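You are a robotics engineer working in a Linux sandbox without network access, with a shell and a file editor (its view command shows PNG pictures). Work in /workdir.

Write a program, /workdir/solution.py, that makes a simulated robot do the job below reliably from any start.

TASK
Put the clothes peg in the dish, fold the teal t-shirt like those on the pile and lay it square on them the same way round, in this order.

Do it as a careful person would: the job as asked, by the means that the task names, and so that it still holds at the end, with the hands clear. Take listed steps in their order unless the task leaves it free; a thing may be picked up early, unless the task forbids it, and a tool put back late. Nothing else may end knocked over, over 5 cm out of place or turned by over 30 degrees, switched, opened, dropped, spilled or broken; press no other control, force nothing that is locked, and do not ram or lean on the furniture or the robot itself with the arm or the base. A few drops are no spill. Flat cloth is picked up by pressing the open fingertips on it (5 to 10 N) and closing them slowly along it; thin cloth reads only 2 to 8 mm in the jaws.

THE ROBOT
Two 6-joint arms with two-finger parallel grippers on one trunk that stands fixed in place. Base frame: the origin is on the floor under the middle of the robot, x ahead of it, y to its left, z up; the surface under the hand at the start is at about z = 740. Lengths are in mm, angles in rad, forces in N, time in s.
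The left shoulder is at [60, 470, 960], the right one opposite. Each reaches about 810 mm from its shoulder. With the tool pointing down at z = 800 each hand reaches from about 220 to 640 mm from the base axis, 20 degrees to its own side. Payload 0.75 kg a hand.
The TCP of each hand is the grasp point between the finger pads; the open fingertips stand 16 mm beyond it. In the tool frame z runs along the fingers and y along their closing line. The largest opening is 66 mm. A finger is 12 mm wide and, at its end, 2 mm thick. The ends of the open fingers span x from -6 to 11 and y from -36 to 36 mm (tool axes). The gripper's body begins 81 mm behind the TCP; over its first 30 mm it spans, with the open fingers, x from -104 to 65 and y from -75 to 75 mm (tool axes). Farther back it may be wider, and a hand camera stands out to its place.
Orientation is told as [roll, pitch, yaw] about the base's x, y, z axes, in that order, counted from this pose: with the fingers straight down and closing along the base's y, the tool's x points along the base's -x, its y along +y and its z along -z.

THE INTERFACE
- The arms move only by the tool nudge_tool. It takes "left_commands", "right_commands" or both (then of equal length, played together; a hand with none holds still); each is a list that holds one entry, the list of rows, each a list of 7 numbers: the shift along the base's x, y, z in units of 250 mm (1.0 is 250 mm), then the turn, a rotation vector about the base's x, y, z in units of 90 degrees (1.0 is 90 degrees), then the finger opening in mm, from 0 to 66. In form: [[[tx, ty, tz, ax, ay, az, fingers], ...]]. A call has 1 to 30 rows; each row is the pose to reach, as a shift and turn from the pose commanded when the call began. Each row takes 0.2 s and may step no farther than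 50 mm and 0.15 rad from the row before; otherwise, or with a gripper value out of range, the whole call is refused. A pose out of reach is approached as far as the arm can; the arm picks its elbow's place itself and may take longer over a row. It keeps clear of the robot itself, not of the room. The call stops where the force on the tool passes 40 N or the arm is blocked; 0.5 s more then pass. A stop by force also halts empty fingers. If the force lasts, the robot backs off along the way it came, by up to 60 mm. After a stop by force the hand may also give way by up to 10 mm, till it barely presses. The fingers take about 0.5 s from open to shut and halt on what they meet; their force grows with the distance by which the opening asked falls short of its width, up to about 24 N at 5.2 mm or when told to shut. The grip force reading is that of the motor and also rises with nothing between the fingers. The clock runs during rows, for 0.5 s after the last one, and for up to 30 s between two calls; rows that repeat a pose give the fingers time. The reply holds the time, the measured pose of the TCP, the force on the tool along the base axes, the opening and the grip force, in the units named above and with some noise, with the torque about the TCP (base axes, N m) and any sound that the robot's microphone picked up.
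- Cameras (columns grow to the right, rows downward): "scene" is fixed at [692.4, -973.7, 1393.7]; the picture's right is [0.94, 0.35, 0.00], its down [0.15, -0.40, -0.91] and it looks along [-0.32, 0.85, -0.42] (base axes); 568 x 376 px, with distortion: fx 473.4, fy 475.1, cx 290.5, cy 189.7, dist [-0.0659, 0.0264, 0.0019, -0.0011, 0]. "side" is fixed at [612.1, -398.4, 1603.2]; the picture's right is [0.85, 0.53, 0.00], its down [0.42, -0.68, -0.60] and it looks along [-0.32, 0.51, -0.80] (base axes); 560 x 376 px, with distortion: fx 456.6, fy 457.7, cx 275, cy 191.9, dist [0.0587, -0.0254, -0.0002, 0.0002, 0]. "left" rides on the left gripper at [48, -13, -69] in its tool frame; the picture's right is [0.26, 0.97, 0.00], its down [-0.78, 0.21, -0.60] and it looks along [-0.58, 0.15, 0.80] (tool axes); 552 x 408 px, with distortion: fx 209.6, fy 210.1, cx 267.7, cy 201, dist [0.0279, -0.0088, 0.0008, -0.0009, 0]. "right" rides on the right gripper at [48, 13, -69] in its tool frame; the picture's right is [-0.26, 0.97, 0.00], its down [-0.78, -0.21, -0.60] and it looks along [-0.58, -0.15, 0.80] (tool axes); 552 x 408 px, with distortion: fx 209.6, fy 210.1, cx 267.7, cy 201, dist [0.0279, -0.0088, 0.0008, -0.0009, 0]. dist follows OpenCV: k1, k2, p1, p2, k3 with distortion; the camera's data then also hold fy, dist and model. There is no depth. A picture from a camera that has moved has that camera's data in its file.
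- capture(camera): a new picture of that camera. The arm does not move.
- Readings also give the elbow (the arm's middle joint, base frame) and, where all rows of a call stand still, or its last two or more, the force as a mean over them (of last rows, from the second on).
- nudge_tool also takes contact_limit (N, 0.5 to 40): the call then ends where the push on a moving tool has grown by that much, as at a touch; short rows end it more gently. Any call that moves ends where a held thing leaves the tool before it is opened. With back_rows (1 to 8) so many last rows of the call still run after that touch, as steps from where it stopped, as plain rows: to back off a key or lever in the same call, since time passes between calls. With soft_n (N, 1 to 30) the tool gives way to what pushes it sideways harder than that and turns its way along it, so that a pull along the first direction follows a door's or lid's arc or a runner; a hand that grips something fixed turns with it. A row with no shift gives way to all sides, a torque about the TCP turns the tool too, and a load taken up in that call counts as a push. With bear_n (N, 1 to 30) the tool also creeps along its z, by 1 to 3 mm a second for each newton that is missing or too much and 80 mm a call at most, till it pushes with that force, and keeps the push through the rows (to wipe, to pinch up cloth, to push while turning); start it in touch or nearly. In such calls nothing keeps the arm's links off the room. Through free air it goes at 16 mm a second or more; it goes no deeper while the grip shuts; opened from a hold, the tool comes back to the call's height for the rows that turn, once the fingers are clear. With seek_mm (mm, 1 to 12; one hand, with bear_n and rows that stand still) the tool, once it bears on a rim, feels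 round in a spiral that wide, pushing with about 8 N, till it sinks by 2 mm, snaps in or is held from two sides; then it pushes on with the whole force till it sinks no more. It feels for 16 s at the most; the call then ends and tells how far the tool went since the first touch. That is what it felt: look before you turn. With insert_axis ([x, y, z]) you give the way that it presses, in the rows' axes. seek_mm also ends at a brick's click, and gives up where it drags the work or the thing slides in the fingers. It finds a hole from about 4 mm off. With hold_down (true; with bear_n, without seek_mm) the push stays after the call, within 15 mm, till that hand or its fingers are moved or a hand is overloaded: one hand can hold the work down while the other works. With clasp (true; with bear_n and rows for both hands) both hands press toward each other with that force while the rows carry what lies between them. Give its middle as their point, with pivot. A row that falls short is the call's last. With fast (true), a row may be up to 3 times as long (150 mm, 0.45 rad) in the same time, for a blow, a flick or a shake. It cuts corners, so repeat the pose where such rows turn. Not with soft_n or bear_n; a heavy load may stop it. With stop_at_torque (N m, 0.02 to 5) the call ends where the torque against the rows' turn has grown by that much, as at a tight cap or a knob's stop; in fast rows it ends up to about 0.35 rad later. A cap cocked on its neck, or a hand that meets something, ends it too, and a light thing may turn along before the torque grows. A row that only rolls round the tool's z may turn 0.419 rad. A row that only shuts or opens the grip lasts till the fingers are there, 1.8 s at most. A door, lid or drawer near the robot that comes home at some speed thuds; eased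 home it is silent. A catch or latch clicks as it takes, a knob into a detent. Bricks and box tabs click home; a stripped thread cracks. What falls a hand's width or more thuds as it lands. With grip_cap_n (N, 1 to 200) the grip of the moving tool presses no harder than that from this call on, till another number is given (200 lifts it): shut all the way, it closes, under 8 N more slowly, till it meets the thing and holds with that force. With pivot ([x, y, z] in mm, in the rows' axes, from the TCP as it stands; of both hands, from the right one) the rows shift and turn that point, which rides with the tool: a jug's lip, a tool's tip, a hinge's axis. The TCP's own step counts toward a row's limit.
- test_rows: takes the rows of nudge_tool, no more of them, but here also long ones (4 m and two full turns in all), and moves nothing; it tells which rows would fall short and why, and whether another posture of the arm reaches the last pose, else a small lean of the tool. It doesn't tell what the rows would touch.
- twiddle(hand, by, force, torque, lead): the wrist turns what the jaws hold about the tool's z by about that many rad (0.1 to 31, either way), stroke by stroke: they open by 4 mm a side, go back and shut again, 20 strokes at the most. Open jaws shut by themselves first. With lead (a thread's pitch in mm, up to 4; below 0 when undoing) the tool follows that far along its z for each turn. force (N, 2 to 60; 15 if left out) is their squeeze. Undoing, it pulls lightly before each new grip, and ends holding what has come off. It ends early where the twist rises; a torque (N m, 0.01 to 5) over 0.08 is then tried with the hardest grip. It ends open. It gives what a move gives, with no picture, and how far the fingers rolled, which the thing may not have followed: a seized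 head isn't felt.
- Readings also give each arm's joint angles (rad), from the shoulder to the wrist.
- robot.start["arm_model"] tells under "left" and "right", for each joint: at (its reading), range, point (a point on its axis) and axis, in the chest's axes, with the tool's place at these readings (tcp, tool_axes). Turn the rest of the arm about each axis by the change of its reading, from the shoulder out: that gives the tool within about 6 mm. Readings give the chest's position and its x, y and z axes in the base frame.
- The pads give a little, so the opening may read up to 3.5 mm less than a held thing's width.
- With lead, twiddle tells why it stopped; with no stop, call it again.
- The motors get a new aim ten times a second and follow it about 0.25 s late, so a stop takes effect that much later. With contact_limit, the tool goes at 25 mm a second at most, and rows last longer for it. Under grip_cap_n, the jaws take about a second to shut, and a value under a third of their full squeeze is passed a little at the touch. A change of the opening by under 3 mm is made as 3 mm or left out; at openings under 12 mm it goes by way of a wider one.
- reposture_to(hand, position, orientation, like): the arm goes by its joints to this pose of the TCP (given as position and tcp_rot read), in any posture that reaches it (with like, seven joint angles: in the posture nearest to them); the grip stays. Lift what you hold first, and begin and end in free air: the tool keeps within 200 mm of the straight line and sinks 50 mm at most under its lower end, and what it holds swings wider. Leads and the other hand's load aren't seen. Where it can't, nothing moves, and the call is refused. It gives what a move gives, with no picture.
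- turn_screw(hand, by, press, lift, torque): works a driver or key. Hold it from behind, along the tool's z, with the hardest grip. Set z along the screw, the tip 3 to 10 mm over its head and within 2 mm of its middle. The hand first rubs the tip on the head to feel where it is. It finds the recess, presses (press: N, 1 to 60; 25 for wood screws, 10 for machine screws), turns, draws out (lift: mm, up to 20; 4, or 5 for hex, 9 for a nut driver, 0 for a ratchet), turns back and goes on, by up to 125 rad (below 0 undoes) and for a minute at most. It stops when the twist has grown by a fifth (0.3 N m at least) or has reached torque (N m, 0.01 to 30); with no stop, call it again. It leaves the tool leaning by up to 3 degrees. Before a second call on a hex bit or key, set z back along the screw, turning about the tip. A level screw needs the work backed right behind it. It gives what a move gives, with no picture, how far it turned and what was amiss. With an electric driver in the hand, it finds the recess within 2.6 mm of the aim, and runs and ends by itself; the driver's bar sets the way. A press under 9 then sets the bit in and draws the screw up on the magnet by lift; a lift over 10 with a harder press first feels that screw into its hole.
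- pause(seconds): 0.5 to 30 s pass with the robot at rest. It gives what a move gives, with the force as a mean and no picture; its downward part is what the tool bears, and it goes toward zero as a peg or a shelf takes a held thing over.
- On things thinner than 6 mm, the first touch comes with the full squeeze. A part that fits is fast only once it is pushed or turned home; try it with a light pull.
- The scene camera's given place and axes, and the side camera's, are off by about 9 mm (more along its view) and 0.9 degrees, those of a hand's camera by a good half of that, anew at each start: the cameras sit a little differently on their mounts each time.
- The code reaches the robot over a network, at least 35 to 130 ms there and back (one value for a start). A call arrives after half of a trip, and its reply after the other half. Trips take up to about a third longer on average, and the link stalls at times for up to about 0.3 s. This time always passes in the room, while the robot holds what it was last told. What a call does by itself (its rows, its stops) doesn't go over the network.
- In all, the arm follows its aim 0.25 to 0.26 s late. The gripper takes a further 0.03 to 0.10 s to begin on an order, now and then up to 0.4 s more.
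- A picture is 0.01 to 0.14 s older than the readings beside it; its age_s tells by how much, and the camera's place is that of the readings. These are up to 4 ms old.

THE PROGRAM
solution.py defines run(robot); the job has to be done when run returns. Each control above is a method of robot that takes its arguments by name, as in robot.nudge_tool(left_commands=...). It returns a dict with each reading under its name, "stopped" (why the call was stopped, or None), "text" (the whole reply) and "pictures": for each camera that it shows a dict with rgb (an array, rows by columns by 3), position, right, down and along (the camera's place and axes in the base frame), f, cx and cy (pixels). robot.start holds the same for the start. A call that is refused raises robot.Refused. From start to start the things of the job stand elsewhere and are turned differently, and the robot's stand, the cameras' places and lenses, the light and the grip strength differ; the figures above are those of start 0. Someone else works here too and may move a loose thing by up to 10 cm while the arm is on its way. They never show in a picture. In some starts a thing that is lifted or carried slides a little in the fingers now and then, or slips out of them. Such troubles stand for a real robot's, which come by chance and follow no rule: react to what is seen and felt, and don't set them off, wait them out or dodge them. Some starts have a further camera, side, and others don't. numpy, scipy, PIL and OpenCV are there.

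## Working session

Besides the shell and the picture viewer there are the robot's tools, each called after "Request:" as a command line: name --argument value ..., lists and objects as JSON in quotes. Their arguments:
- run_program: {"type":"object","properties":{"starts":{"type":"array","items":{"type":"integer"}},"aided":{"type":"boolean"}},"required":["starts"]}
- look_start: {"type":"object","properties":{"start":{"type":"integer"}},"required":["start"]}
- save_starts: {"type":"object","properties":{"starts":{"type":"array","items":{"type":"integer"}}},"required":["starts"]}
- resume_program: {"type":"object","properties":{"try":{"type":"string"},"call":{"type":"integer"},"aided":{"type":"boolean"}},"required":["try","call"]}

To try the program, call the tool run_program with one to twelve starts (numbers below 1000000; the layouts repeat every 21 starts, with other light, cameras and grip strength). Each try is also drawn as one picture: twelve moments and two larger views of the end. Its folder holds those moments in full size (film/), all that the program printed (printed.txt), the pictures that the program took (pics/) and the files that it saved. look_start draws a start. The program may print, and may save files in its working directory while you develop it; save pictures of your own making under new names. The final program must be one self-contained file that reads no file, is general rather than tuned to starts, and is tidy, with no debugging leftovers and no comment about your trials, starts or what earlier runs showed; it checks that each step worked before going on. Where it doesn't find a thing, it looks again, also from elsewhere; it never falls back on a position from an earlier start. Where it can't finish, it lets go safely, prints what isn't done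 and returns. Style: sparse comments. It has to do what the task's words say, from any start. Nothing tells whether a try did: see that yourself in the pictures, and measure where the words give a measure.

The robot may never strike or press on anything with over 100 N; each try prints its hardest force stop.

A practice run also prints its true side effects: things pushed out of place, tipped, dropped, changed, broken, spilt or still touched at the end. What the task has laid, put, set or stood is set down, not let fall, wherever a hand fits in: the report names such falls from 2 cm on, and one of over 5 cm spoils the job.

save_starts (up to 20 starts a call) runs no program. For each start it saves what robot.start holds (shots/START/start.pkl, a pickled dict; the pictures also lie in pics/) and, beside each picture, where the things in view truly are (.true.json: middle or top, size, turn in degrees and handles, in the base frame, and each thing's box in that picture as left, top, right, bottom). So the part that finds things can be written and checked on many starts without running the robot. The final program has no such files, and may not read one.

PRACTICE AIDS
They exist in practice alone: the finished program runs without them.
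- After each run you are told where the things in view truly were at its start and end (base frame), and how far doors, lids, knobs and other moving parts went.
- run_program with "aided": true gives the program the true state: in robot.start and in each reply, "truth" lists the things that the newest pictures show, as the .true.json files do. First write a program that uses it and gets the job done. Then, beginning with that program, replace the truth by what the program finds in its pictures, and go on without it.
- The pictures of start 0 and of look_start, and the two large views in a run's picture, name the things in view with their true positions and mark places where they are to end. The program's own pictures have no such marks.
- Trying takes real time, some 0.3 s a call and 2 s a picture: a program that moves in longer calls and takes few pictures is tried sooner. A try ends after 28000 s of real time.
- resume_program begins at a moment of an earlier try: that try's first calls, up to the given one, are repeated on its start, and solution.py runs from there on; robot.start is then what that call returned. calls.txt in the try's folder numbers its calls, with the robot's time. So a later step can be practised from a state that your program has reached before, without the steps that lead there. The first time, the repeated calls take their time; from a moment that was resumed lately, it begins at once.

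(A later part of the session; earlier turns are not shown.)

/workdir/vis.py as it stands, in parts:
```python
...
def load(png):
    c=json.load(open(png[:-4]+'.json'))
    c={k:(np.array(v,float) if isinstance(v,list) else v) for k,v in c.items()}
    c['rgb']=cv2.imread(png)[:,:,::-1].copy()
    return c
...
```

View /workdir/v/m018.png

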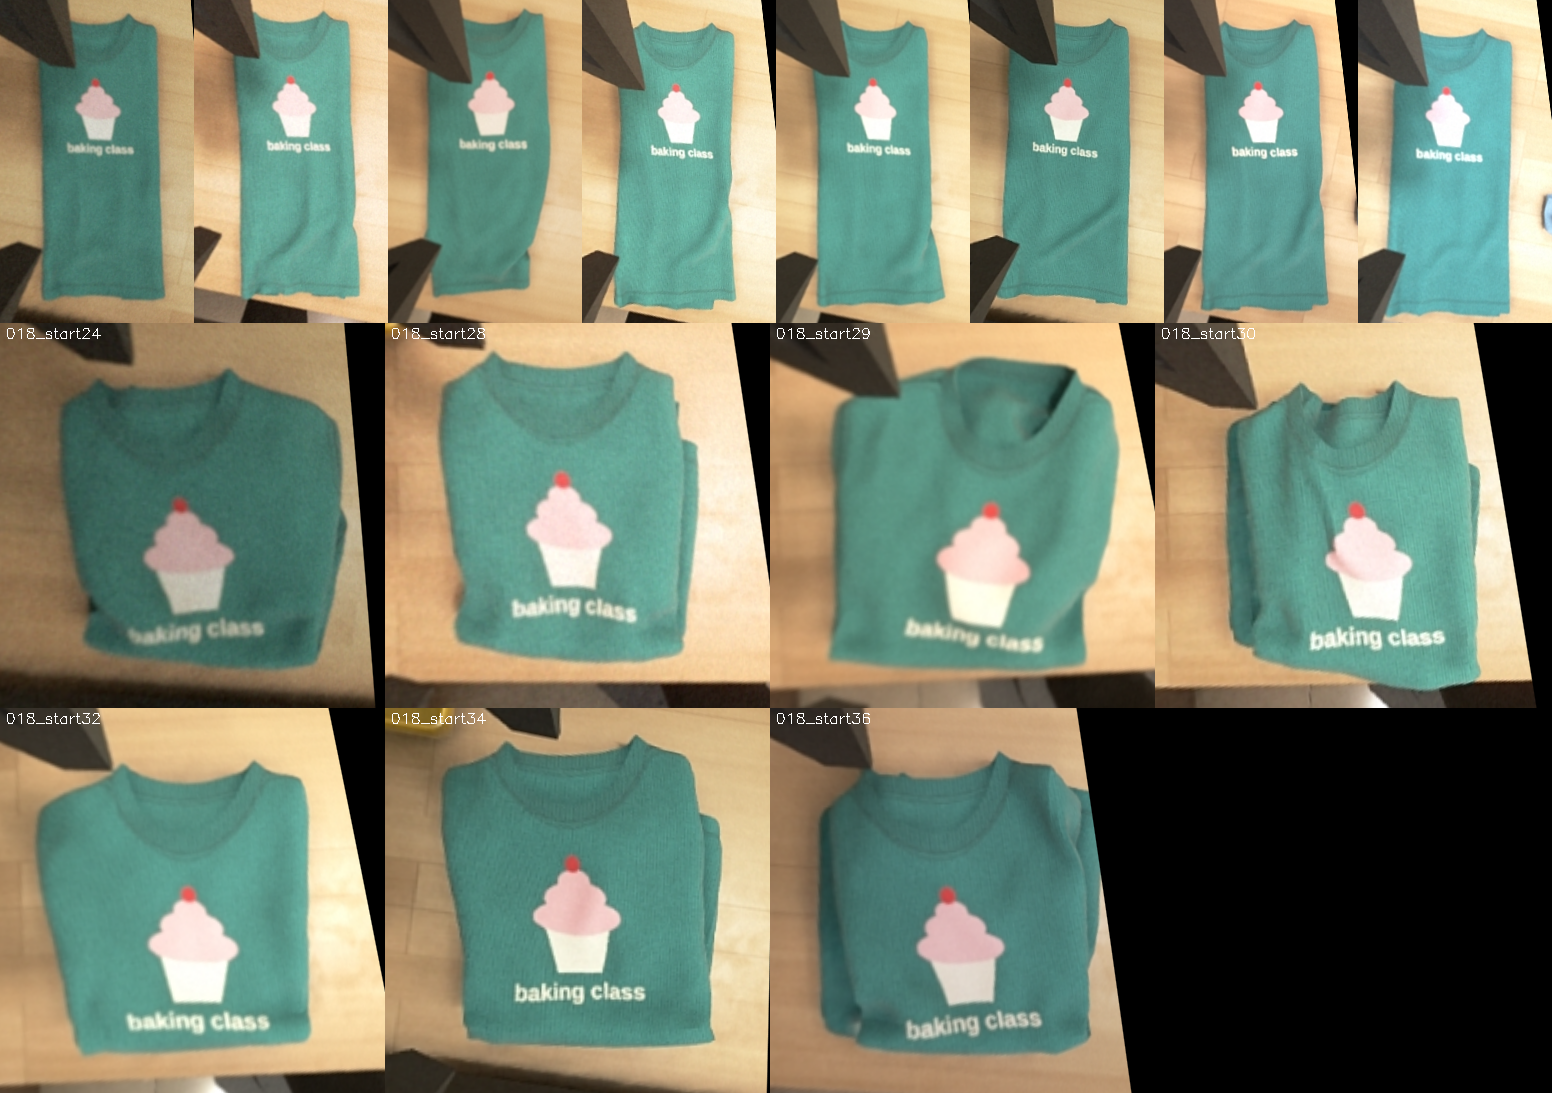

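View /workdir/v/m017.png

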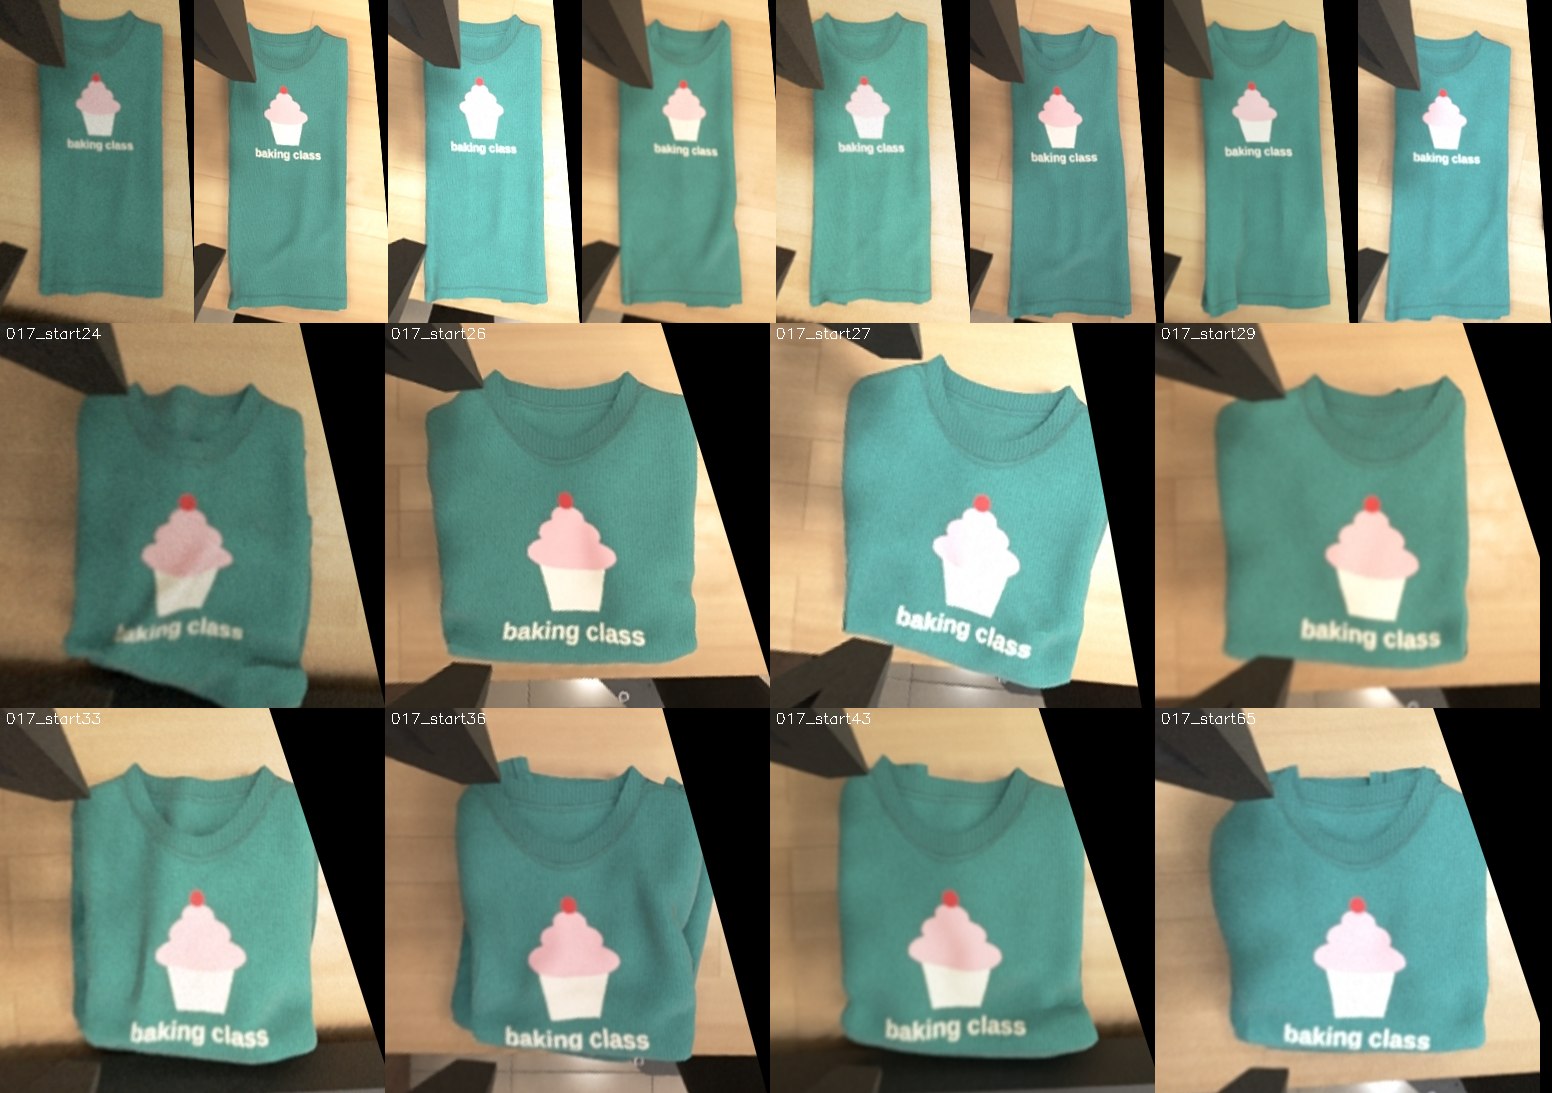

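```bash
cd /workdir && diff runs/017_start24/solution.py runs/018_start24/solution.py | grep -v '# dev' | cut -c1-170
```

```text
333c333
< def find_peg(pic, near, radius, floor=0.0):
---
> def find_peg(pic, near, radius):
336c336
<     points = patch((*near[:2], 0), span, span, floor + 12)
---
>     points = patch((*near[:2], 0), span, span, 12)
365c365
<     return vec(*place((*near[:2], angle), span[i] + 22 * knob, span[j])[:2], angle + (knob < 0) * PI)
---
>     return vec(*place((*near[:2], angle), span[i] + 17 * knob, span[j])[:2], angle + (knob < 0) * PI)
411a412,420
> def extent(pic, pose, height):
>     """Where the cloth around a pose ends: [[near, right], [far, left]]."""
>     span = np.arange(-190, 191, 2.0)
>     cloth = morph(pic.sample(pic.teal & pic.free, patch(pose, span, span, height)) > 0.5, cv2.MORPH_OPEN, 2)
>     labels = cv2.connectedComponents(cloth.astype(np.uint8))[1]
>     points = span[np.argwhere(labels == np.bincount(labels[cloth], minlength=1).argmax())]
>     return np.array([points.min(0), points.max(0)])
> 
> 
583c592
<     def picture(self, data, hand, grain):
---
>     def picture(self, data, hand):
590c599
<         w = grain_turn(pic) if grain else None
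---
>         w = grain_turn(pic)
598c607
<     def look(self, hand, grain=False):
---
>     def look(self, hand):
600c609
<         pic = self.picture(reply["pictures"][hand], hand, grain)
---
>         pic = self.picture(reply["pictures"][hand], hand)
604c613
<     def overview(self, hand, p, yaw=None, distance=340.0, lean=-0.25, ahead=0.3):
---
>     def overview(self, hand, p, yaw, lean, distance, ahead=0.3):
606,607c615,616
<         R = tool(SIDE[hand] * PI / 2 if yaw is None else yaw, lean)
<         tip = at(p, 0) + R @ (TIP - camera_mount(hand)[0] - distance * unit(vec(-ahead, 0.05 * SIDE[hand], 1)))
---
>         R = tool(yaw, lean)
>         tip = p + R @ (TIP - camera_mount(hand)[0] - distance * unit(vec(-ahead, 0.05 * SIDE[hand], 1)))
610c619
<         return self.look(hand, grain=True)
---
>         return self.look(hand)
645c654
< FOLD = 216.0
---
> FOLD = 211.0
646a656
> NEAREST = 320.0
671c681
<         pics = [arms.picture(p, name, True) if name in HANDS else Picture(p)
---
>         pics = [arms.picture(p, name) if name in HANDS else Picture(p)
683c693
<                 pics.append(arms.overview("left", spot, yaw=0.0, distance=380, lean=0.0))
---
>                 pics.append(arms.overview("left", at(spot, 0), 0, 0, 380))
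694c704
<             pic = self.arms.overview(hand, spot, yaw=0.0, distance=350, lean=0.0)
---
>             pic = self.arms.overview(hand, at(spot, 0), 0, 0, 350)
698c708,720
<         raise Trouble("the peg is nowhere to be seen")
---
> 
>     def sight_peg(self, hand, peg):
>         """A close look at the peg from over where it should be."""
>         arms, R = self.arms, self.peg_grip(hand, peg)
>         arms.park(other(hand))
>         arms.rise(hand, 90)
>         for back, height in ((20, 95), (70, 115), (-25, 125)):
>             arms.go(hand, (at(peg, height) - back * heading(yaw_of(R)), R, OPEN))
>             pic = arms.look(hand)
>             seen = find_peg(pic, peg, 130)
>             if seen is not None:
>                 return seen
729c751,753
<         arms.go(hand, (at(arms.aim(hand), 90), None, None), step=30)
---
>         # The arm draws back a little as it starts to rise.
>         out = arms.aim(hand) + 6 * heading(bearing(hand, arms.aim(hand)))
>         arms.go(hand, (at(out, 22), None, None), (at(out, 90), None, None), step=30)
767d790
<         arms = self.arms
769a793,794
>             if peg is None:
>                 raise Trouble("the peg is nowhere to be seen")
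771,777c796
<             R = self.peg_grip(hand, peg)
<             arms.park(other(hand))
<             arms.rise(hand, 90)
<             arms.go(hand, (at(peg, 95) - 20 * heading(yaw_of(R)), R, OPEN))
<             pic = arms.look(hand)
<             seen = find_peg(pic, peg, 130)
---
>             seen = self.sight_peg(hand, peg)
779c798,802
<                 peg = self.locate_peg(peg)
---
>                 seen = self.locate_peg(peg)
>                 # Glare in the dish can hide a peg that was let go there and lies nowhere else.
>                 if seen is None and self.in_dish(peg):
>                     return
>                 peg = seen
781c804
<             if (np.abs(local(self.dish, seen)) < (35, 24)).all():
---
>             if self.in_dish(seen):
789a813,815
>     def in_dish(self, peg):
>         return (np.abs(local(self.dish, peg)) < (40, 24)).all()
> 
792c818
<     def see(self, name, outline, heights, guess, beside, **view):
---
>     def see(self, name, outline, heights, guess, beside, *view):
796c822
<             pic = self.arms.overview("left", place(guess, *outline.mean(0)) + (15 * attempt, 0, 0), **view)
---
>             pic = self.arms.overview("left", place(guess, *outline.mean(0), heights[-1]) + (15 * attempt, 0, 0), *view)
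806c832
<     def take_cloth(self, plans, height=3.0, thickness=2.2):
---
>     def take_cloth(self, plans, height=3.0):
816c842
<             held.update({h: p for h, p in touched.items() if arms.gap(h) > (thickness if attempt < 2 else 2.2)})
---
>             held.update({h: p for h, p in touched.items() if arms.gap(h) > 2.2})
821c847
<             arms.move({h: [(at(touched[h], height + 8), None, None)] for h in missed})
---
>             arms.move({h: [(at(p, height + 8), None, None)] for h, p in touched.items()})
829c855
<             for height in (80, 130):
---
>             for height in (105, 150):
832c858
<                 seen = fit(self.arms.look(hand), "teal", SHIRT, [3], self.shirt, 25, (p, 70 + height))
---
>                 seen = fit(self.arms.look(hand), "teal", SHIRT, [3], self.shirt, 25, (p, 90 + height))
843c869
<             pic, self.shirt = self.see("shirt", SHIRT, [3], self.shirt, (self.pile, PILE), distance=380)
---
>             pic, self.shirt = self.see("shirt", SHIRT, [3], self.shirt, (self.pile, PILE), PI / 2, -0.25, 380)
888c914
<             pic = arms.overview("left", place(STRIP_AT, 0, shift), distance=400, ahead=0.24)
---
>             pic = arms.overview("left", place(STRIP_AT, 0, shift), PI / 2, -0.25, 410, 0.26)
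910c936
<         pic, self.pile = self.see("pile", PILE, [8, height - 8], self.pile, (self.strip, STRIP), distance=360, ahead=0.29)
---
>         pic, self.pile = self.see("pile", PILE, [8, height - 8], self.pile, (self.strip, STRIP), 1.45, -0.25, 390, 0.27)
913,914c939,940
<     def push_pile(self, goal):
<         """Slides the pile sideways with both open fingers low against its side."""
---
>     def push_pile(self, goal, height):
>         """Slides the pile sideways with both open fingers low against its side; gives where it lay."""
916c942
<         side = -np.sign(local(start, goal[:2])[1])
---
>         side = np.sign(start[1] - goal[1])
918c944
<         def facing(yaw, lean=0.2):
---
>         def facing(yaw, lean):
925,927c951,958
<         edge = edge_of(arms.look("left"), start, 0, side, 6)
<         behind = place(start, 0, side * (120 if edge is None else np.clip(edge, 65, 115) + 28))
---
>         pic = arms.look("left")
>         seen = self.pile_emblem.locate(pic, start, at(start, 0), height, 25)
>         start = start if seen is None else vec(*seen[:2], start[2])
>         edge = edge_of(pic, start, 0, side, 6)
>         if edge is not None:
>             start = vec(*place(start, 0, side * np.clip(edge - 89, -30, 30))[:2], start[2])
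>         behind = place(start, 0, side * 118)
930,931c961,965
<         height = np.clip(arms.tip("left")[2] - TABLE, -8, 8) + 4
<         way = place(goal, 0, side * 100) - behind
---
>         floor = np.clip(arms.tip("left")[2] - TABLE, -8, 6)
> 
>         # The pile moves straight away from the line of the two fingers.
>         yaw = np.clip(side * (goal[0] - start[0]) / max(abs(goal[1] - start[1]), 150), -0.12, 0.12)
>         way = place((*goal[:2], yaw), 0, side * 100) - behind
933,934c967
<         arms.go("left", (at(behind, height + 3), None, None))
<         arms.follow({"left": [(at(behind + f * way, height), facing(start[2] + f * (goal[2] - start[2])), None)
---
>         arms.follow({"left": [(at(behind + f * way, floor + 1), facing(yaw, 0.15), None)
936c969
<         back = at(arms.tip("left"), 0) + side * 30 * heading(goal[2] + PI / 2)
---
>         back = at(arms.tip("left"), 0) + side * 30 * heading(yaw + PI / 2)
938,946c971,982
<         self.pile = goal
< 
<     def move_pile(self, goal, height, within):
<         for attempt in range(3):
<             self.push_pile(goal)
<             self.see_pile(height)
<             if abs(local(goal, self.pile[:2])[1]) < within and abs(self.pile[2] - goal[2]) < 0.25:
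<                 return
---
>         self.pile = vec(*goal[:2], yaw)
>         return start
> 
>     def move_pile(self, goal, height):
>         """Gives a picture of the pile at its goal, and where it lay before."""
>         starts = []
>         for _ in range(3):
>             starts.append(self.push_pile(goal, height))
>             pic = self.see_pile(height)
>             if abs(self.pile[1] - goal[1]) < 32 and abs(self.pile[2]) < 0.3:
>                 return pic, starts[0]
954c990
<         x = self.home[0]
---
>         x = max(self.home[0], NEAREST + 12)
956c992,994
<         self.move_pile(vec(x, y, 0), PILE_HEIGHT, 35)
---
>         pic, self.home = self.move_pile(vec(x, y), PILE_HEIGHT)
>         self.bare = self.pile, extent(pic, self.pile, 30)
978c1016
<                 for v, height in ((100, 85), (115, 125)):
---
>                 for v, height in ((95, 68), (115, 120)):
989c1027
<         held = self.take_cloth({h: middle_plan(h) for h in HANDS}, 7, 3.7)
---
>         held = self.take_cloth({h: middle_plan(h) for h in HANDS}, 7)
1008c1046
<         way = [(160, 240), (145, 222), (110, 203), (65, 178), (20, 148), (-20, 118, 0.25), (-55, 90, 0.6), (-82, 66, 1), (-85, 60, 1)]
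---
>         way = [(160, 240), (145, 222), (110, 203), (65, 178), (20, 148), (-20, 118, 0.25), (-58, 90, 0.6), (-88, 66, 1), (-92, 60, 1)]
1013c1051,1056
<         self.see_pile(66)
---
>         arms.park("right")
>         pose, bare = self.bare
>         pic = arms.overview("left", at(pose, 30), 1.45, -0.25, 390, 0.27)
>         guess = vec(*place(pose, -330, 0)[:2], pose[2])
>         top = self.emblem.locate(pic, guess, at(pose, 0), 62, 25)
1014a1058
>         self.pile = pile
1017c1061
<         self.move_pile(self.home, 66, 25)
---
>         self.move_pile(vec(max(self.home[0], NEAREST), self.home[1]), 62)
```

```bash
cd /workdir && for r in 017_start29 018_start29; do echo == $r; sed -n '/^    shirt \[/,/TRUE strip pile/p' runs/$r/notes.txt | cut -c1-175; done
```

```text
== 017_start29
    shirt [218,90,-0.00] [224,96,-0.00] [230,94,-0.01]
[36] plan<take_cloth t=55 |l 611,182,817 lag=6,-0,3 F=-6,2,1 gap=66.1
    look left None twist -2.9 [2.6,-0.79,-8.2]
[37] pic left look<plan
    shirt at left [631,182,740] [[634,192,740],-0.05]
[38] plan<take_cloth t=57 |r 272,-34,824 lag=2,7,-4 F=-2,-7,1 gap=66.1
    look right None twist -0.62 [-6.3,3.4,1.13]
[39] pic right look<plan
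    shirt at right [289,-27,740] [[288,-26,740],-0.06]
[40] pinch<take_cloth t=58 |l 629,193,757 lag=5,-2,1 F=-2,1,3 gap=48.3 |r 284,-29,765 lag=4,3,-7 F=-1,1,2 gap=47.9
[41] press<pinch t=59 |l 630,194,743 lag=4,-2,-1 F=-2,1,4 gap=48.3 |r 285,-28,746 lag=3,2,-12 F=-2,-3,8 gap=47.6
[42] press<pinch t=60 |l 632,193,742 lag=2,-1,-9 F=-9,4,10 gap=48.6 |r 285,-26,745 lag=2,0,-16 F=-3,-5,13 gap=47.6
[43] pinch<take_cloth t=64 |l 636,193,742 lag=-2,-1,-9 F=-5,4,9 gap=3.1 |r 287,-23,745 lag=1,-3,-16 F=-0,1,14 gap=4.2
[44] pinch<take_cloth t=65 |l 624,197,759 lag=10,-6,26 F=0,-0,-5 gap=3.1 |r 282,-35,775 lag=6,9,10 F=-1,0,-4 gap=4.2
    pinched left:[632,193,740] right:[285,-26,740] [] [3.1,4.2]
[45] take_shirt<fold_sides t=68 |l 606,182,749 lag=6,-4,5 F=-11,8,2 gap=3.1 |r 348,-135,751 lag=7,5,3 F=4,6,-4 gap=4.2
[46] let_go<take_shirt t=69 |r 346,-137,817 lag=8,7,7 F=-0,0,-4 gap=30.1
[47] plan<take_cloth t=71 |r 244,58,822 lag=3,7,-2 F=-3,-10,-0 gap=66.1
    look right None twist -0.62 [-6.3,3.4,1.13]
[48] pic right look<plan
    shirt at right [260,69,740] [[262,50,740],0.27]
[49] pinch<take_cloth t=72 |r 257,46,763 lag=5,4,-5 F=-0,1,2 gap=48.3
[50] press<pinch t=73 |r 257,47,746 lag=4,3,-11 F=-4,-9,9 gap=47.9
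[51] pinch<take_cloth t=79 |r 258,49,746 lag=4,1,-11 F=-0,1,8 gap=3.1
[52] pinch<take_cloth t=80 |r 254,39,770 lag=7,11,15 F=0,1,-4 gap=3.1
    pinched right:[257,47,740] [] [3.1,3.1]
    span 380
[53] lay<lay_strip t=83 |l 610,134,1088 lag=0,2,26 F=1,-1,-4 gap=2.8 |r 242,61,1090 lag=-4,0,15 F=2,3,-2 gap=3.1
[54] lay<lay_strip t=87 |l 643,-29,925 lag=1,-3,6 F=1,-1,2 gap=2.8 |r 271,-109,922 lag=1,2,0 F=3,7,-0 gap=3.1
[55] lay<lay_strip t=91 |l 605,141,756 lag=4,1,-1 F=-0,-1,2 gap=2.8 |r 237,56,757 lag=-1,10,-3 F=-1,-10,1 gap=3.1
[56] let_go<lay_strip t=93 |l 599,145,798 lag=9,-3,27 F=0,-1,-4 gap=29.7 |r 235,54,809 lag=1,12,15 F=0,0,-4 gap=30.1
[57] rise<park t=94 |r 236,58,855 lag=0,9,15 F=1,2,-4 gap=30.1
[58] park<see_strip t=97 |r 329,-329,986 lag=1,-1,-6 F=5,2,1 gap=66.1
[59] rise<overview t=98 |l 605,143,889 lag=4,-0,21 F=8,-4,-2 gap=29.7
[60] overview<see_strip t=100 |l 446,59,1028 lag=-1,-2,17 F=-1,1,-4 gap=66.1
    look left [-2.2,-0.38] twist -2.6 [2.6,-0.79,-8.2]
[61] pic left look<overview
    strip [226,-15,0.20] [226,-16,0.17] 0.97
    edges [[92,99,102,103,nan],[93,81,79,73,68]]
    TRUE strip shirt [[234,25,742],[234,-42,742],[534,80,741],[587,22,745]] neck [653,48,742] top 766
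[63] overview<see t=104 |l 378,471,1005 lag=-2,-0,1 F=7,2,1 gap=66.1
    look left [0.21,0.75] twist -3.3 [2.6,-0.79,-8.2]
[64] pic left look<overview
    pile [347,462,-0.10] [335,450,-0.00] [344,453,-0.04]
[65] push_pile<move_pile t=110 |l 348,562,845 lag=1,3,-5 F=1,-0,3 gap=66.1
    look left None twist -3.3 [2.6,-0.79,-8.2]
[66] pic left look<push_pile
    edge 94
[67] push_pile<move_pile t=112 |l 348,572,763 lag=1,2,-7 F=2,-0,3 gap=66.1
[68] press<push_pile t=113 |l 347,573,742 lag=2,2,-12 F=-7,-5,26 gap=66.1
[69] push_pile<move_pile t=114 |l 345,573,749 lag=4,2,-0 F=4,-1,-4 gap=66.1
[70] follow<push_pile t=115 |l 342,534,749 lag=7,1,-3 F=-5,-2,2 gap=66.1
[71] follow<push_pile t=116 |l 346,500,746 lag=1,-5,-4 F=4,5,2 gap=66.1
[72] follow<push_pile t=117 |l 344,456,745 lag=2,-2,-2 F=5,3,-2 gap=66.1
[73] follow<push_pile t=118 |l 342,417,746 lag=4,-2,-2 F=4,2,-4 gap=66.1
[74] follow<push_pile t=120 |l 339,377,746 lag=6,-3,-2 F=-0,2,0 gap=66.1
[75] follow<push_pile t=121 |l 337,338,748 lag=7,-4,-5 F=-4,4,2 gap=66.1
[76] push_pile<move_pile t=122 |l 328,371,887 lag=9,-3,3 F=-0,0,-3 gap=66.1
    C pushed [[-119,-216,2.0],[-118,-283,2.0],[180,-156,1.00],[234,-213,5.0],[299,-186,2.0]] 766 [66,66] [[357,239,-1.00],[356,241,-3.0]]
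[78] overview<see t=128 |l 370,249,1004 lag=2,-3,2 F=-5,4,-2 gap=66.1
    look left [-1.76,-0.30] twist -3.0 [2.6,-0.79,-8.2]
[79] pic left look<overview
    pile [344,234,0.00] [341,246,-0.00] [346,244,-0.00]
[80] sight_landing<fold_onto_pile t=133 |l 275,334,864 lag=2,-0,-6 F=4,-3,1 gap=66.1
    look left None twist -3.0 [2.6,-0.79,-8.2]
[81] pic left look<sight_landing
    landing left [346,244,-0.00] [351,248,0.01] 0.98
[82] sight_landing<fold_onto_pile t=135 |l 402,201,889 lag=7,-4,1 F=-6,3,-0 gap=66.1
[83] sight_landing<fold_onto_pile t=138 |r 275,146,857 lag=1,8,1 F=-6,-11,-1 gap=66.1
    look right None twist -0.62 [-6.3,3.4,1.13]
[84] pic right look<sight_landing
    landing right [346,244,-0.00] [357,248,-0.11] 0.98
[85] sight_landing<fold_onto_pile t=140 |r 462,-163,881 lag=8,5,9 F=-1,-1,-3 gap=66.1
[86] plan<take_cloth t=142 |l 416,125,824 lag=7,-7,1 F=-5,4,0 gap=66.1
    look left None twist -3.0 [2.6,-0.79,-8.2]
[87] pic left look<plan
    middle left [437,34,740] 0.14 0.87 88
[88] plan<take_cloth t=143 |r 451,-86,827 lag=6,8,-2 F=-7,-4,1 gap=66.1
    look right None twist -0.62 [-6.3,3.4,1.13]
[89] pic right look<plan
    middle right [455,41,740] 0.05 0.96 88
[90] pinch<take_cloth t=145 |l 426,102,764 lag=2,-4,-2 F=1,-0,3 gap=47.9 |r 454,-29,764 lag=4,7,-2 F=-4,-4,3 gap=47.9
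[91] press<pinch t=146 |l 426,101,746 lag=2,-4,-3 F=-1,1,3 gap=47.9 |r 456,-26,754 lag=2,4,-12 F=-7,-6,9 gap=47.9
[92] press<pinch t=147 |l 427,100,744 lag=1,-2,-11 F=-6,5,15 gap=47.9
[93] pinch<take_cloth t=155 |l 428,95,744 lag=1,2,-11 F=-4,3,12 gap=6.3 |r 458,-24,754 lag=-0,1,-12 F=0,-1,8 gap=4.2
[94] pinch<take_cloth t=156 |l 422,100,778 lag=7,-3,11 F=5,-5,-4 gap=5.9 |r 452,-30,776 lag=6,8,13 F=9,7,-4 gap=4.2
    pinched left:[427,100,740] right:[456,-26,740] [] [5.9,4.2]
    off left:-0.61 right:-1.57 64
    SAVED pinched after call 94
[95] fold_onto_pile t=161 |l 527,303,993 lag=4,0,2 F=-8,-2,-1 gap=5.2 |r 521,175,989 lag=3,1,6 F=-3,-4,3 gap=4.2
[96] follow<fold_onto_pile t=162 |l 516,303,974 lag=1,1,9 F=11,1,-1 gap=5.2 |r 503,177,972 lag=6,-1,13 F=-5,-5,1 gap=4.2
[97] follow<fold_onto_pile t=164 |l 499,304,962 lag=2,1,8 F=9,0,-2 gap=5.2 |r 488,177,963 lag=6,-0,12 F=-6,-7,1 gap=4.2
[98] follow<fold_onto_pile t=165 |l 464,305,946 lag=3,2,5 F=8,0,-2 gap=5.2 |r 457,176,949 lag=2,2,7 F=-9,-10,0 gap=4.2
[99] follow<fold_onto_pile t=166 |l 418,305,921 lag=3,4,2 F=6,-0,-3 gap=5.2 |r 415,176,903 lag=-0,5,22 F=8,10,-4 gap=3.8
[100] follow<fold_onto_pile t=168 |l 373,310,892 lag=3,1,-2 F=7,-1,-2 gap=5.2 |r 369,177,887 lag=-0,6,21 F=7,11,-5 gap=3.8
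[101] follow<fold_onto_pile t=169 |l 335,313,860 lag=1,-0,-4 F=5,-0,-3 gap=5.2 |r 329,179,860 lag=0,5,18 F=6,9,-5 gap=3.8
[102] follow<fold_onto_pile t=170 |l 300,314,832 lag=1,0,-6 F=5,-0,-4 gap=5.2 |r 293,181,845 lag=2,5,3 F=-3,-8,1 gap=3.8
[103] follow<fold_onto_pile t=171 |l 273,316,806 lag=1,-0,-4 F=6,-1,-3 gap=5.2 |r 268,180,808 lag=-0,8,1 F=-4,-10,2 gap=3.8
[104] follow<fold_onto_pile t=172 |l 273,317,804 lag=-1,-1,-8 F=2,1,3 gap=5.2 |r 268,182,805 lag=-3,6,-4 F=1,-1,4 gap=3.8
[105] let_go<fold_onto_pile t=174 |l 264,318,865 lag=8,-2,1 F=-1,-0,-4 gap=30.1 |r 262,178,847 lag=2,10,24 F=0,1,-3 gap=30.1
[106] fold_onto_pile t=175 |l 357,445,942 lag=6,3,-2 F=-4,-2,-1 gap=65.8 |r 344,46,930 lag=1,2,10 F=5,8,-1 gap=66.1
[107] park<see t=178 |r 328,-330,986 lag=2,0,-6 F=4,2,0 gap=66.1
[108] overview<see t=183 |l 372,259,1005 lag=3,-4,1 F=-6,3,-3 gap=65.8
    look left [-1.89,0.08] twist -3.1 [2.6,-0.79,-8.2]
[109] pic left look<overview
    pile [346,244,-0.00] [341,240,-0.00] [352,242,-0.04]
    C laid [[78,31,54],[100,-60,52],[35,7.6,50],[60,-9.0,58],[100,-27,45]] 817 [66,66] [[357,239,-1.00],[356,241,-3.0]]
[111] push_pile<move_pile t=186 |l 344,138,840 lag=3,-8,0 F=-5,7,0 gap=65.8
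    look left None twist -3.1 [2.6,-0.79,-8.2]
[112] pic left look<push_pile
    edge 72
[113] push_pile<move_pile t=188 |l 345,142,761 lag=3,-0,-5 F=1,-2,2 gap=65.8
[114] press<push_pile t=189 |l 345,142,744 lag=3,-1,-11 F=-4,4,16 gap=66.1
[115] push_pile<move_pile t=189 |l 342,146,745 lag=5,-4,7 F=1,-0,-2 gap=65.8
[116] follow<push_pile t=191 |l 339,184,750 lag=6,-0,5 F=4,-6,-3 gap=65.8
[117] follow<push_pile t=192 |l 336,226,750 lag=8,0,3 F=4,-6,-3 gap=65.8
[118] follow<push_pile t=193 |l 337,268,750 lag=5,1,1 F=4,-4,-4 gap=65.8
[119] follow<push_pile t=194 |l 337,310,749 lag=4,1,0 F=5,-3,-4 gap=65.8
[120] follow<push_pile t=195 |l 335,352,750 lag=5,1,-1 F=5,-5,-4 gap=65.8
[121] push_pile<move_pile t=197 |l 326,325,886 lag=7,-3,4 F=-0,0,-4 gap=65.8
    C pushed [[78,32,54],[98,-60,52],[35,8.2,50],[59,-7.9,58],[100,-28,45]] 815 [66,66] [[366,444,-2.0],[365,439,-2.0]]
[123] overview<see t=198 |l 366,459,1006 lag=6,4,-0 F=-5,-1,-2 gap=65.8
    look left [0.57,0.18] twist -3.3 [2.6,-0.79,-8.2]
[124] pic left look<overview
    pile [344,453,-0.04] [347,444,-0.00] [353,444,-0.07]
    C end [[78,32,54],[98,-60,52],[35,8.2,50],[59,-7.9,58],[100,-28,45]] 815 [66,66] [[366,444,-2.0],[365,439,-2.0]]
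== 018_start29
    shirt [218,90,-0.00] [218,96,-0.00] [230,95,-0.01]
[36] plan<take_cloth t=55 |l 611,182,842 lag=5,0,3 F=-4,3,1 gap=66.1
    look left [-2.7,-1.26] twist -2.8 [2.6,-0.79,-8.2]
[37] pic left look<plan
    shirt at left [631,183,740] [[632,185,740],-0.04]
[38] plan<take_cloth t=57 |r 272,-33,849 lag=2,8,-4 F=-3,-6,0 gap=66.1
    look right [-2.8,-0.85] twist -4.5 [-6.3,3.4,1.13]
[39] pic right look<plan
    shirt at right [289,-26,740] [[285,-30,740],0.02]
[40] pinch<take_cloth t=59 |l 625,187,755 lag=7,-2,3 F=-7,5,3 gap=48.3 |r 281,-33,765 lag=4,3,-7 F=-0,1,2 gap=47.9
[41] press<pinch t=60 |l 626,187,743 lag=6,-2,1 F=-7,4,4 gap=48.6 |r 282,-31,745 lag=3,1,-12 F=-2,-3,9 gap=47.6
[42] press<pinch t=61 |l 628,186,743 lag=4,-1,-6 F=-11,7,8 gap=48.6
[43] press<pinch t=62 |l 630,185,743 lag=2,0,-10 F=-8,5,9 gap=47.6
[44] press<pinch t=63 |l 632,184,743 lag=1,1,-13 F=-11,6,12 gap=47.6
[45] pinch<take_cloth t=71 |l 636,187,742 lag=-3,-2,-12 F=-2,1,12 gap=3.1 |r 283,-30,745 lag=1,0,-12 F=-1,-2,9 gap=3.5
[46] pinch<take_cloth t=72 |l 625,190,763 lag=8,-5,22 F=7,-4,-3 gap=3.1 |r 280,-38,778 lag=5,8,7 F=4,6,-4 gap=3.5
    pinched left:[632,184,740] right:[282,-31,740] [] [3.1,3.5]
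[47] take_shirt<fold_sides t=74 |l 608,180,751 lag=4,-2,3 F=-3,4,3 gap=2.8 |r 344,-133,751 lag=7,6,3 F=5,5,-4 gap=3.5
[48] let_go<take_shirt t=76 |r 343,-134,817 lag=7,7,7 F=0,1,-3 gap=30.4
[49] plan<take_cloth t=77 |r 243,60,846 lag=3,5,-1 F=-4,-9,0 gap=66.1
    look right [-2.8,-1.32] twist -3.2 [-6.3,3.4,1.13]
[50] pic right look<plan
    shirt at right [260,69,740] [[259,55,740],0.30]
[51] pinch<take_cloth t=79 |r 256,51,762 lag=4,4,-4 F=-2,-4,2 gap=47.9
[52] press<pinch t=80 |r 256,52,747 lag=3,2,-10 F=0,-1,7 gap=47.9
[53] press<pinch t=81 |r 257,53,746 lag=2,1,-15 F=-2,-6,12 gap=47.6
[54] pinch<take_cloth t=89 |r 257,57,745 lag=2,-2,-14 F=-0,1,11 gap=2.4
[55] pinch<take_cloth t=90 |r 252,44,772 lag=7,10,13 F=0,2,-4 gap=2.4
    pinched right:[257,53,740] [] [2.8,2.4]
    span 380
[56] lay<lay_strip t=93 |l 612,132,1088 lag=-2,4,26 F=-1,0,-3 gap=2.8 |r 242,63,1092 lag=-4,-2,13 F=0,0,-3 gap=2.4
[57] lay<lay_strip t=97 |l 640,-28,919 lag=4,-4,12 F=-9,8,-0 gap=2.8 |r 270,-110,921 lag=2,2,1 F=2,7,-1 gap=2.4
[58] lay<lay_strip t=101 |l 606,140,757 lag=2,2,-2 F=1,-1,3 gap=2.4 |r 238,57,754 lag=-2,9,-0 F=-3,-10,2 gap=2.4
[59] let_go<lay_strip t=103 |l 599,145,801 lag=10,-3,24 F=-1,-0,-3 gap=29.7 |r 235,55,808 lag=1,11,16 F=1,2,-4 gap=30.4
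[60] rise<park t=104 |r 237,58,853 lag=-0,8,17 F=1,1,-3 gap=30.4
[61] park<see_strip t=107 |r 330,-328,986 lag=-0,-2,-6 F=5,3,2 gap=66.1
[62] rise<overview t=108 |l 603,143,888 lag=6,-1,22 F=1,-2,-4 gap=29.7
[63] overview<see_strip t=111 |l 447,49,1038 lag=-3,0,17 F=5,-5,1 gap=66.1
    look left [-2.2,-0.20] twist -2.7 [2.6,-0.79,-8.2]
[64] pic left look<overview
    strip [226,-15,0.20] [237,-28,0.21] 0.99
    edges [[nan,103,101,99,nan],[54,74,89,87,84]]
    TRUE strip shirt [[250,8.0,742],[292,23,742],[567,78,741],[585,15,748]] neck [663,57,742] top 772
[66] overview<see t=114 |l 380,475,1068 lag=-1,2,-2 F=7,0,2 gap=66.1
    look left [0.01,0.78] twist -3.5 [2.6,-0.79,-8.2]
[67] pic left look<overview
    pile [347,462,-0.10] [335,450,-0.10] [338,453,-0.04]
[68] push_pile<move_pile t=120 |l 342,563,847 lag=1,2,-7 F=1,-0,3 gap=66.1
    look left [-2.2,-1.03] twist -2.4 [2.6,-0.79,-8.2]
[69] pic left look<push_pile
    edge [338,453,-0.04] [354,454,-0.03] 1.00 88
[70] push_pile<move_pile t=122 |l 358,569,764 lag=1,2,-8 F=2,0,3 gap=66.1
[71] press<push_pile t=123 |l 358,570,742 lag=0,1,-12 F=-2,-4,26 gap=66.1
[72] follow<push_pile t=124 |l 350,531,743 lag=7,0,-4 F=-4,-1,2 gap=66.1
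[73] follow<push_pile t=126 |l 353,494,743 lag=1,-4,-4 F=4,4,0 gap=66.1
[74] follow<push_pile t=127 |l 351,456,743 lag=1,-5,-4 F=4,4,2 gap=66.1
[75] follow<push_pile t=128 |l 349,415,744 lag=0,-4,-5 F=3,4,6 gap=66.1
[76] follow<push_pile t=129 |l 343,376,744 lag=4,-6,-5 F=-5,4,5 gap=66.1
[77] follow<push_pile t=130 |l 340,338,744 lag=4,-8,-5 F=-5,5,8 gap=66.1
[78] push_pile<move_pile t=132 |l 336,370,887 lag=7,-1,3 F=-0,-0,-4 gap=66.1
    C pushed [[-81,-230,2.0],[-40,-212,2.0],[232,-143,1.00],[253,-205,8.0],[329,-159,2.0]] 772 [66,66] [[343,233,-3.0],[344,236,-5.0]]
[80] overview<see t=137 |l 369,250,1065 lag=1,-5,0 F=-6,3,-4 gap=66.1
    look left [-1.75,0.40] twist -2.8 [2.6,-0.79,-8.2]
[81] pic left look<overview
    pile [338,230,-0.07] [329,240,-0.00] [332,239,-0.05]
    bare [[332,239,-0.05],[[-110,-90],[104,90]]]
[82] sight_landing<fold_onto_pile t=143 |l 264,331,865 lag=2,1,-7 F=3,-2,2 gap=66.1
    look left [-0.79,1.34] twist -4.0 [2.6,-0.79,-8.2]
[83] pic left look<sight_landing
    landing left [332,239,-0.05] [340,238,-0.02] 0.98
[84] sight_landing<fold_onto_pile t=145 |l 399,198,888 lag=6,-5,2 F=-4,3,-0 gap=66.1
[85] sight_landing<fold_onto_pile t=148 |r 257,143,855 lag=1,10,3 F=-5,-10,-0 gap=66.1
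    look right [-1.05,1.08] twist -4.2 [-6.3,3.4,1.13]
[86] pic right look<sight_landing
    landing right [332,239,-0.05] [337,241,-0.09] 0.98
[87] sight_landing<fold_onto_pile t=150 |r 477,-163,890 lag=5,4,0 F=-6,-3,-1 gap=66.1
[88] plan<take_cloth t=152 |l 417,116,806 lag=6,-7,2 F=-6,4,1 gap=66.1
    look left [-4.4,-0.24] twist -4.0 [2.6,-0.79,-8.2]
[89] pic left look<plan
    middle left [448,7.6,740] 0.21 0.97 103
[90] plan<take_cloth t=153 |r 459,-83,809 lag=5,7,-1 F=-6,-5,2 gap=66.1
    look right [-4.4,0.87] twist -4.4 [-6.3,3.4,1.13]
[91] pic right look<plan
    middle right [454,28,740] 0.26 0.98 98
[92] pinch<take_cloth t=155 |l 425,90,762 lag=6,-6,0 F=-5,5,3 gap=48.3 |r 470,-48,766 lag=2,5,-4 F=-0,-0,3 gap=47.9
[93] press<pinch t=156 |l 425,90,745 lag=5,-6,0 F=-4,3,3 gap=48.3 |r 472,-46,753 lag=1,2,-12 F=-3,-3,8 gap=47.6
[94] press<pinch t=156 |l 427,88,743 lag=4,-3,-7 F=-6,5,11 gap=48.3 |r 473,-45,753 lag=0,2,-16 F=-3,-4,12 gap=47.6
[95] pinch<take_cloth t=161 |l 428,85,742 lag=3,-0,-7 F=-4,3,9 gap=3.5 |r 475,-44,753 lag=-2,1,-16 F=0,-1,9 gap=3.5
[96] pinch<take_cloth t=162 |l 422,90,774 lag=8,-6,15 F=2,-0,-4 gap=3.5 |r 466,-51,774 lag=7,8,15 F=5,4,-4 gap=3.5
    pinched left:[427,88,740] right:[473,-45,740] [] [3.5,3.5]
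    off left:-3.0 right:-0.53 70
    SAVED pinched after call 96
[97] fold_onto_pile t=167 |l 512,298,993 lag=2,2,2 F=-10,-1,-2 gap=3.1 |r 505,160,993 lag=4,-0,2 F=-2,-2,2 gap=3.5
[98] follow<fold_onto_pile t=168 |l 499,299,975 lag=-0,2,7 F=10,0,-1 gap=3.1 |r 491,159,980 lag=3,0,2 F=-2,-2,0 gap=3.5
[99] follow<fold_onto_pile t=169 |l 482,299,962 lag=2,3,7 F=8,-0,-2 gap=3.1 |r 477,158,962 lag=1,3,1 F=-6,-7,2 gap=3.5
[100] follow<fold_onto_pile t=170 |l 446,301,945 lag=3,3,5 F=8,-1,-2 gap=3.1 |r 442,160,923 lag=2,3,22 F=10,12,-3 gap=3.5
[101] follow<fold_onto_pile t=171 |l 402,302,921 lag=2,4,1 F=6,-1,-2 gap=3.1 |r 400,161,918 lag=-1,4,20 F=8,10,-3 gap=3.5
[102] follow<fold_onto_pile t=172 |l 357,307,892 lag=2,2,-3 F=6,-1,-3 gap=3.1 |r 353,163,889 lag=1,5,19 F=7,9,-4 gap=3.5
[103] follow<fold_onto_pile t=174 |l 319,311,860 lag=1,-0,-4 F=6,-0,-3 gap=3.1 |r 313,165,860 lag=1,5,17 F=3,6,-4 gap=3.5
[104] follow<fold_onto_pile t=174 |l 281,313,833 lag=1,0,-7 F=4,0,-4 gap=3.1 |r 273,166,841 lag=3,6,6 F=-2,-5,-0 gap=3.5
[105] follow<fold_onto_pile t=175 |l 251,314,807 lag=1,0,-5 F=5,-2,-4 gap=3.1 |r 245,166,810 lag=2,7,2 F=-4,-9,2 gap=3.5
[106] follow<fold_onto_pile t=176 |l 249,315,804 lag=-1,-1,-8 F=0,0,4 gap=3.1 |r 245,169,805 lag=-2,5,-3 F=0,-1,3 gap=3.5
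[107] let_go<fold_onto_pile t=178 |l 241,317,865 lag=7,-3,1 F=-1,1,-4 gap=30.1 |r 241,164,849 lag=2,10,22 F=1,1,-3 gap=30.4
[108] fold_onto_pile t=180 |l 344,437,943 lag=6,2,-3 F=-6,-1,-2 gap=65.8 |r 325,37,931 lag=3,2,9 F=3,7,-1 gap=66.1
[109] park<fold_onto_pile t=182 |r 328,-330,985 lag=2,-0,-5 F=4,3,2 gap=66.1
[110] overview<fold_onto_pile t=188 |l 339,259,1066 lag=1,-3,0 F=-4,4,-4 gap=65.8
    look left [-1.81,-1.04] twist -2.9 [2.6,-0.79,-8.2]
[111] pic left look<overview
    packet [332,239,-0.05] [[1.00,-22],-0.14] 0.90 [[-12,-34],[20,14]]
    C laid [[73,70,43],[82,-85,49],[48,-24,57],[70,3.7,47],[123,-41,63]] 827 [66,66] [[343,233,-3.0],[344,236,-5.0]]
[113] push_pile<move_pile t=190 |l 331,137,840 lag=2,-9,0 F=-5,7,1 gap=65.8
    look left [-2.5,-0.41] twist -2.5 [2.6,-0.79,-8.2]
[114] pic left look<push_pile
    edge [339,239,-0.06] [345,230,-0.21] 0.93 77
[115] push_pile<move_pile t=192 |l 338,125,761 lag=1,-1,-5 F=2,-2,2 gap=65.8
[116] press<push_pile t=193 |l 338,125,744 lag=1,-1,-10 F=-3,4,16 gap=66.1
[117] follow<push_pile t=194 |l 336,152,743 lag=4,10,-2 F=3,-10,2 gap=65.8
[118] follow<push_pile t=196 |l 337,195,745 lag=5,6,-2 F=3,-7,2 gap=65.8
[119] follow<push_pile t=197 |l 339,231,745 lag=6,7,-2 F=3,-8,3 gap=65.8
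[120] follow<push_pile t=198 |l 343,270,746 lag=3,7,-3 F=4,-8,2 gap=65.8
[121] follow<push_pile t=199 |l 347,309,746 lag=1,6,-4 F=3,-8,2 gap=65.8
[122] follow<push_pile t=200 |l 348,347,745 lag=2,6,-4 F=4,-6,0 gap=65.8
[123] push_pile<move_pile t=202 |l 340,320,885 lag=7,-2,5 F=1,1,-4 gap=65.8
    C pushed [[72,79,44],[81,-74,48],[47,-13,56],[69,14,47],[117,-34,62]] 819 [66,66] [[347,454,3.0],[355,437,-3.0]]
[125] overview<see t=204 |l 380,466,1091 lag=6,3,-1 F=-7,0,-4 gap=65.8
    look left [-1.87,-0.73] twist -1.72 [2.6,-0.79,-8.2]
[126] pic left look<overview
    pile [354,453,-0.04] [335,426,-0.20] [332,430,-0.21]
    C end [[72,79,44],[81,-74,48],[47,-13,56],[69,14,47],[116,-34,62]] 819 [66,66] [[347,454,3.0],[355,437,-3.0]]
```

```bash
cd /workdir && python3 -c "
import json
for t in json.load(open('shots/0/pics/000_side.true.json')) if __import__('os').path.exists('shots/0/pics/000_side.true.json') else []: print(t)
" | cut -c1-700; ls shots | head -30 | tr '\n' ' '; ls runs/018_start29/pics | tail -8; cat runs/018_start29/printed.txt | tail -20 | cut -c1-600; cat x1.py
```

```text
time_s
things
0 1 10 11 12 13 14 15 16 17 18 19 2 3 4 5 6 7 8 9 138_left.json
138_left.png
149_side.json
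149_side.png
152_left.json
152_left.png
153_side.json
153_side.png
import sys,os; sys.path.insert(0,'/workdir')
from base import *
def corners(robot,arms,tag,pose=None,yaw=0):
    r=robot.capture(camera='side'); t=next(t for t in r['truth'] if t['name']=='teal t-shirt')
    if pose is None: pose=vec(*((arms.tip('left')+arms.tip('right'))/2)[:2],yaw)
    cv2.imwrite(f'snap_{tag}.png',r['pictures']['side']['rgb'][:,:,::-1])
    dev.note(tag,[[*local(pose,vec(*c)),c[2]-740] for c in t['own_corners'][:2]+[t['neck']]],t['top_z'],[arms.gap(h) for h in HANDS])
    return r['truth']
def run(robot):
    k=int(os.getcwd().split('/')[-1][:3])-13
    L,R,T=[(.9,1.0,0),(1.0,1.3,0),(.9,1.0,8)][k%3]
    job=Job(robot); dev.restore(job,'pinched','011',Emblem); arms=job.arms; held=job.held
    yaw=job.strip[2]; lean={'left':L,'right':R}; end={'left':.4,'right':.6}
    pile=(job.landing['left']+job.landing['right'])/2
    half=np.linalg.norm(held['left']-held['right'])/2+T
    def over(h,u,z,f=0): return place(pile,u+job.uv[h][0],SIDE[h]*half,z),tool(pile[2]-SIDE[h]*PI/2,lean[h]*(1-f)+end[h]*f),None
    d=heading(yaw+PI/2)*T
    arms.move({h:[(at(held[h],90),None,None),(at(held[h],180)+SIDE[h]*d,tool(yaw-SIDE[h]*PI/2,lean[h]),None),(at(held[h],260)+SIDE[h]*d,None,None)] for h in HANDS},40)
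    corners(robot,arms,'up',yaw=yaw)
    arms.move({h:[(at(.5*held[h]+.5*over(h,175,0)[0],260),None,None),over(h,160,255),over(h,150,215)] for h in HANDS},40)
    corners(robot,arms,'hang',yaw=pile[2])
    arms.move({h:[over(h,110,205),over(h,20,150)] for h in HANDS},25)
    corners(robot,arms,'mid',yaw=pile[2])
    arms.move({h:[over(h,-45,100,.5),over(h,-85,62,1)] for h in HANDS},25)
    arms.let_go(HANDS)
    arms.move({h: [(place(pile, 0, SIDE[h] * 200, 200), None, OPEN)] for h in HANDS})
    arms.park('right'); arms.overview('left',pile,ahead=.42)
    T=robot.capture(camera='side')['truth']; p=max([t for t in T if t['name'].startswith('folded')],key=lambda t:t['centre'][2])
    pose=vec(*p['centre'][:2],np.radians(p['yaw']+90))
    corners(robot,arms,'laid',pose)
```

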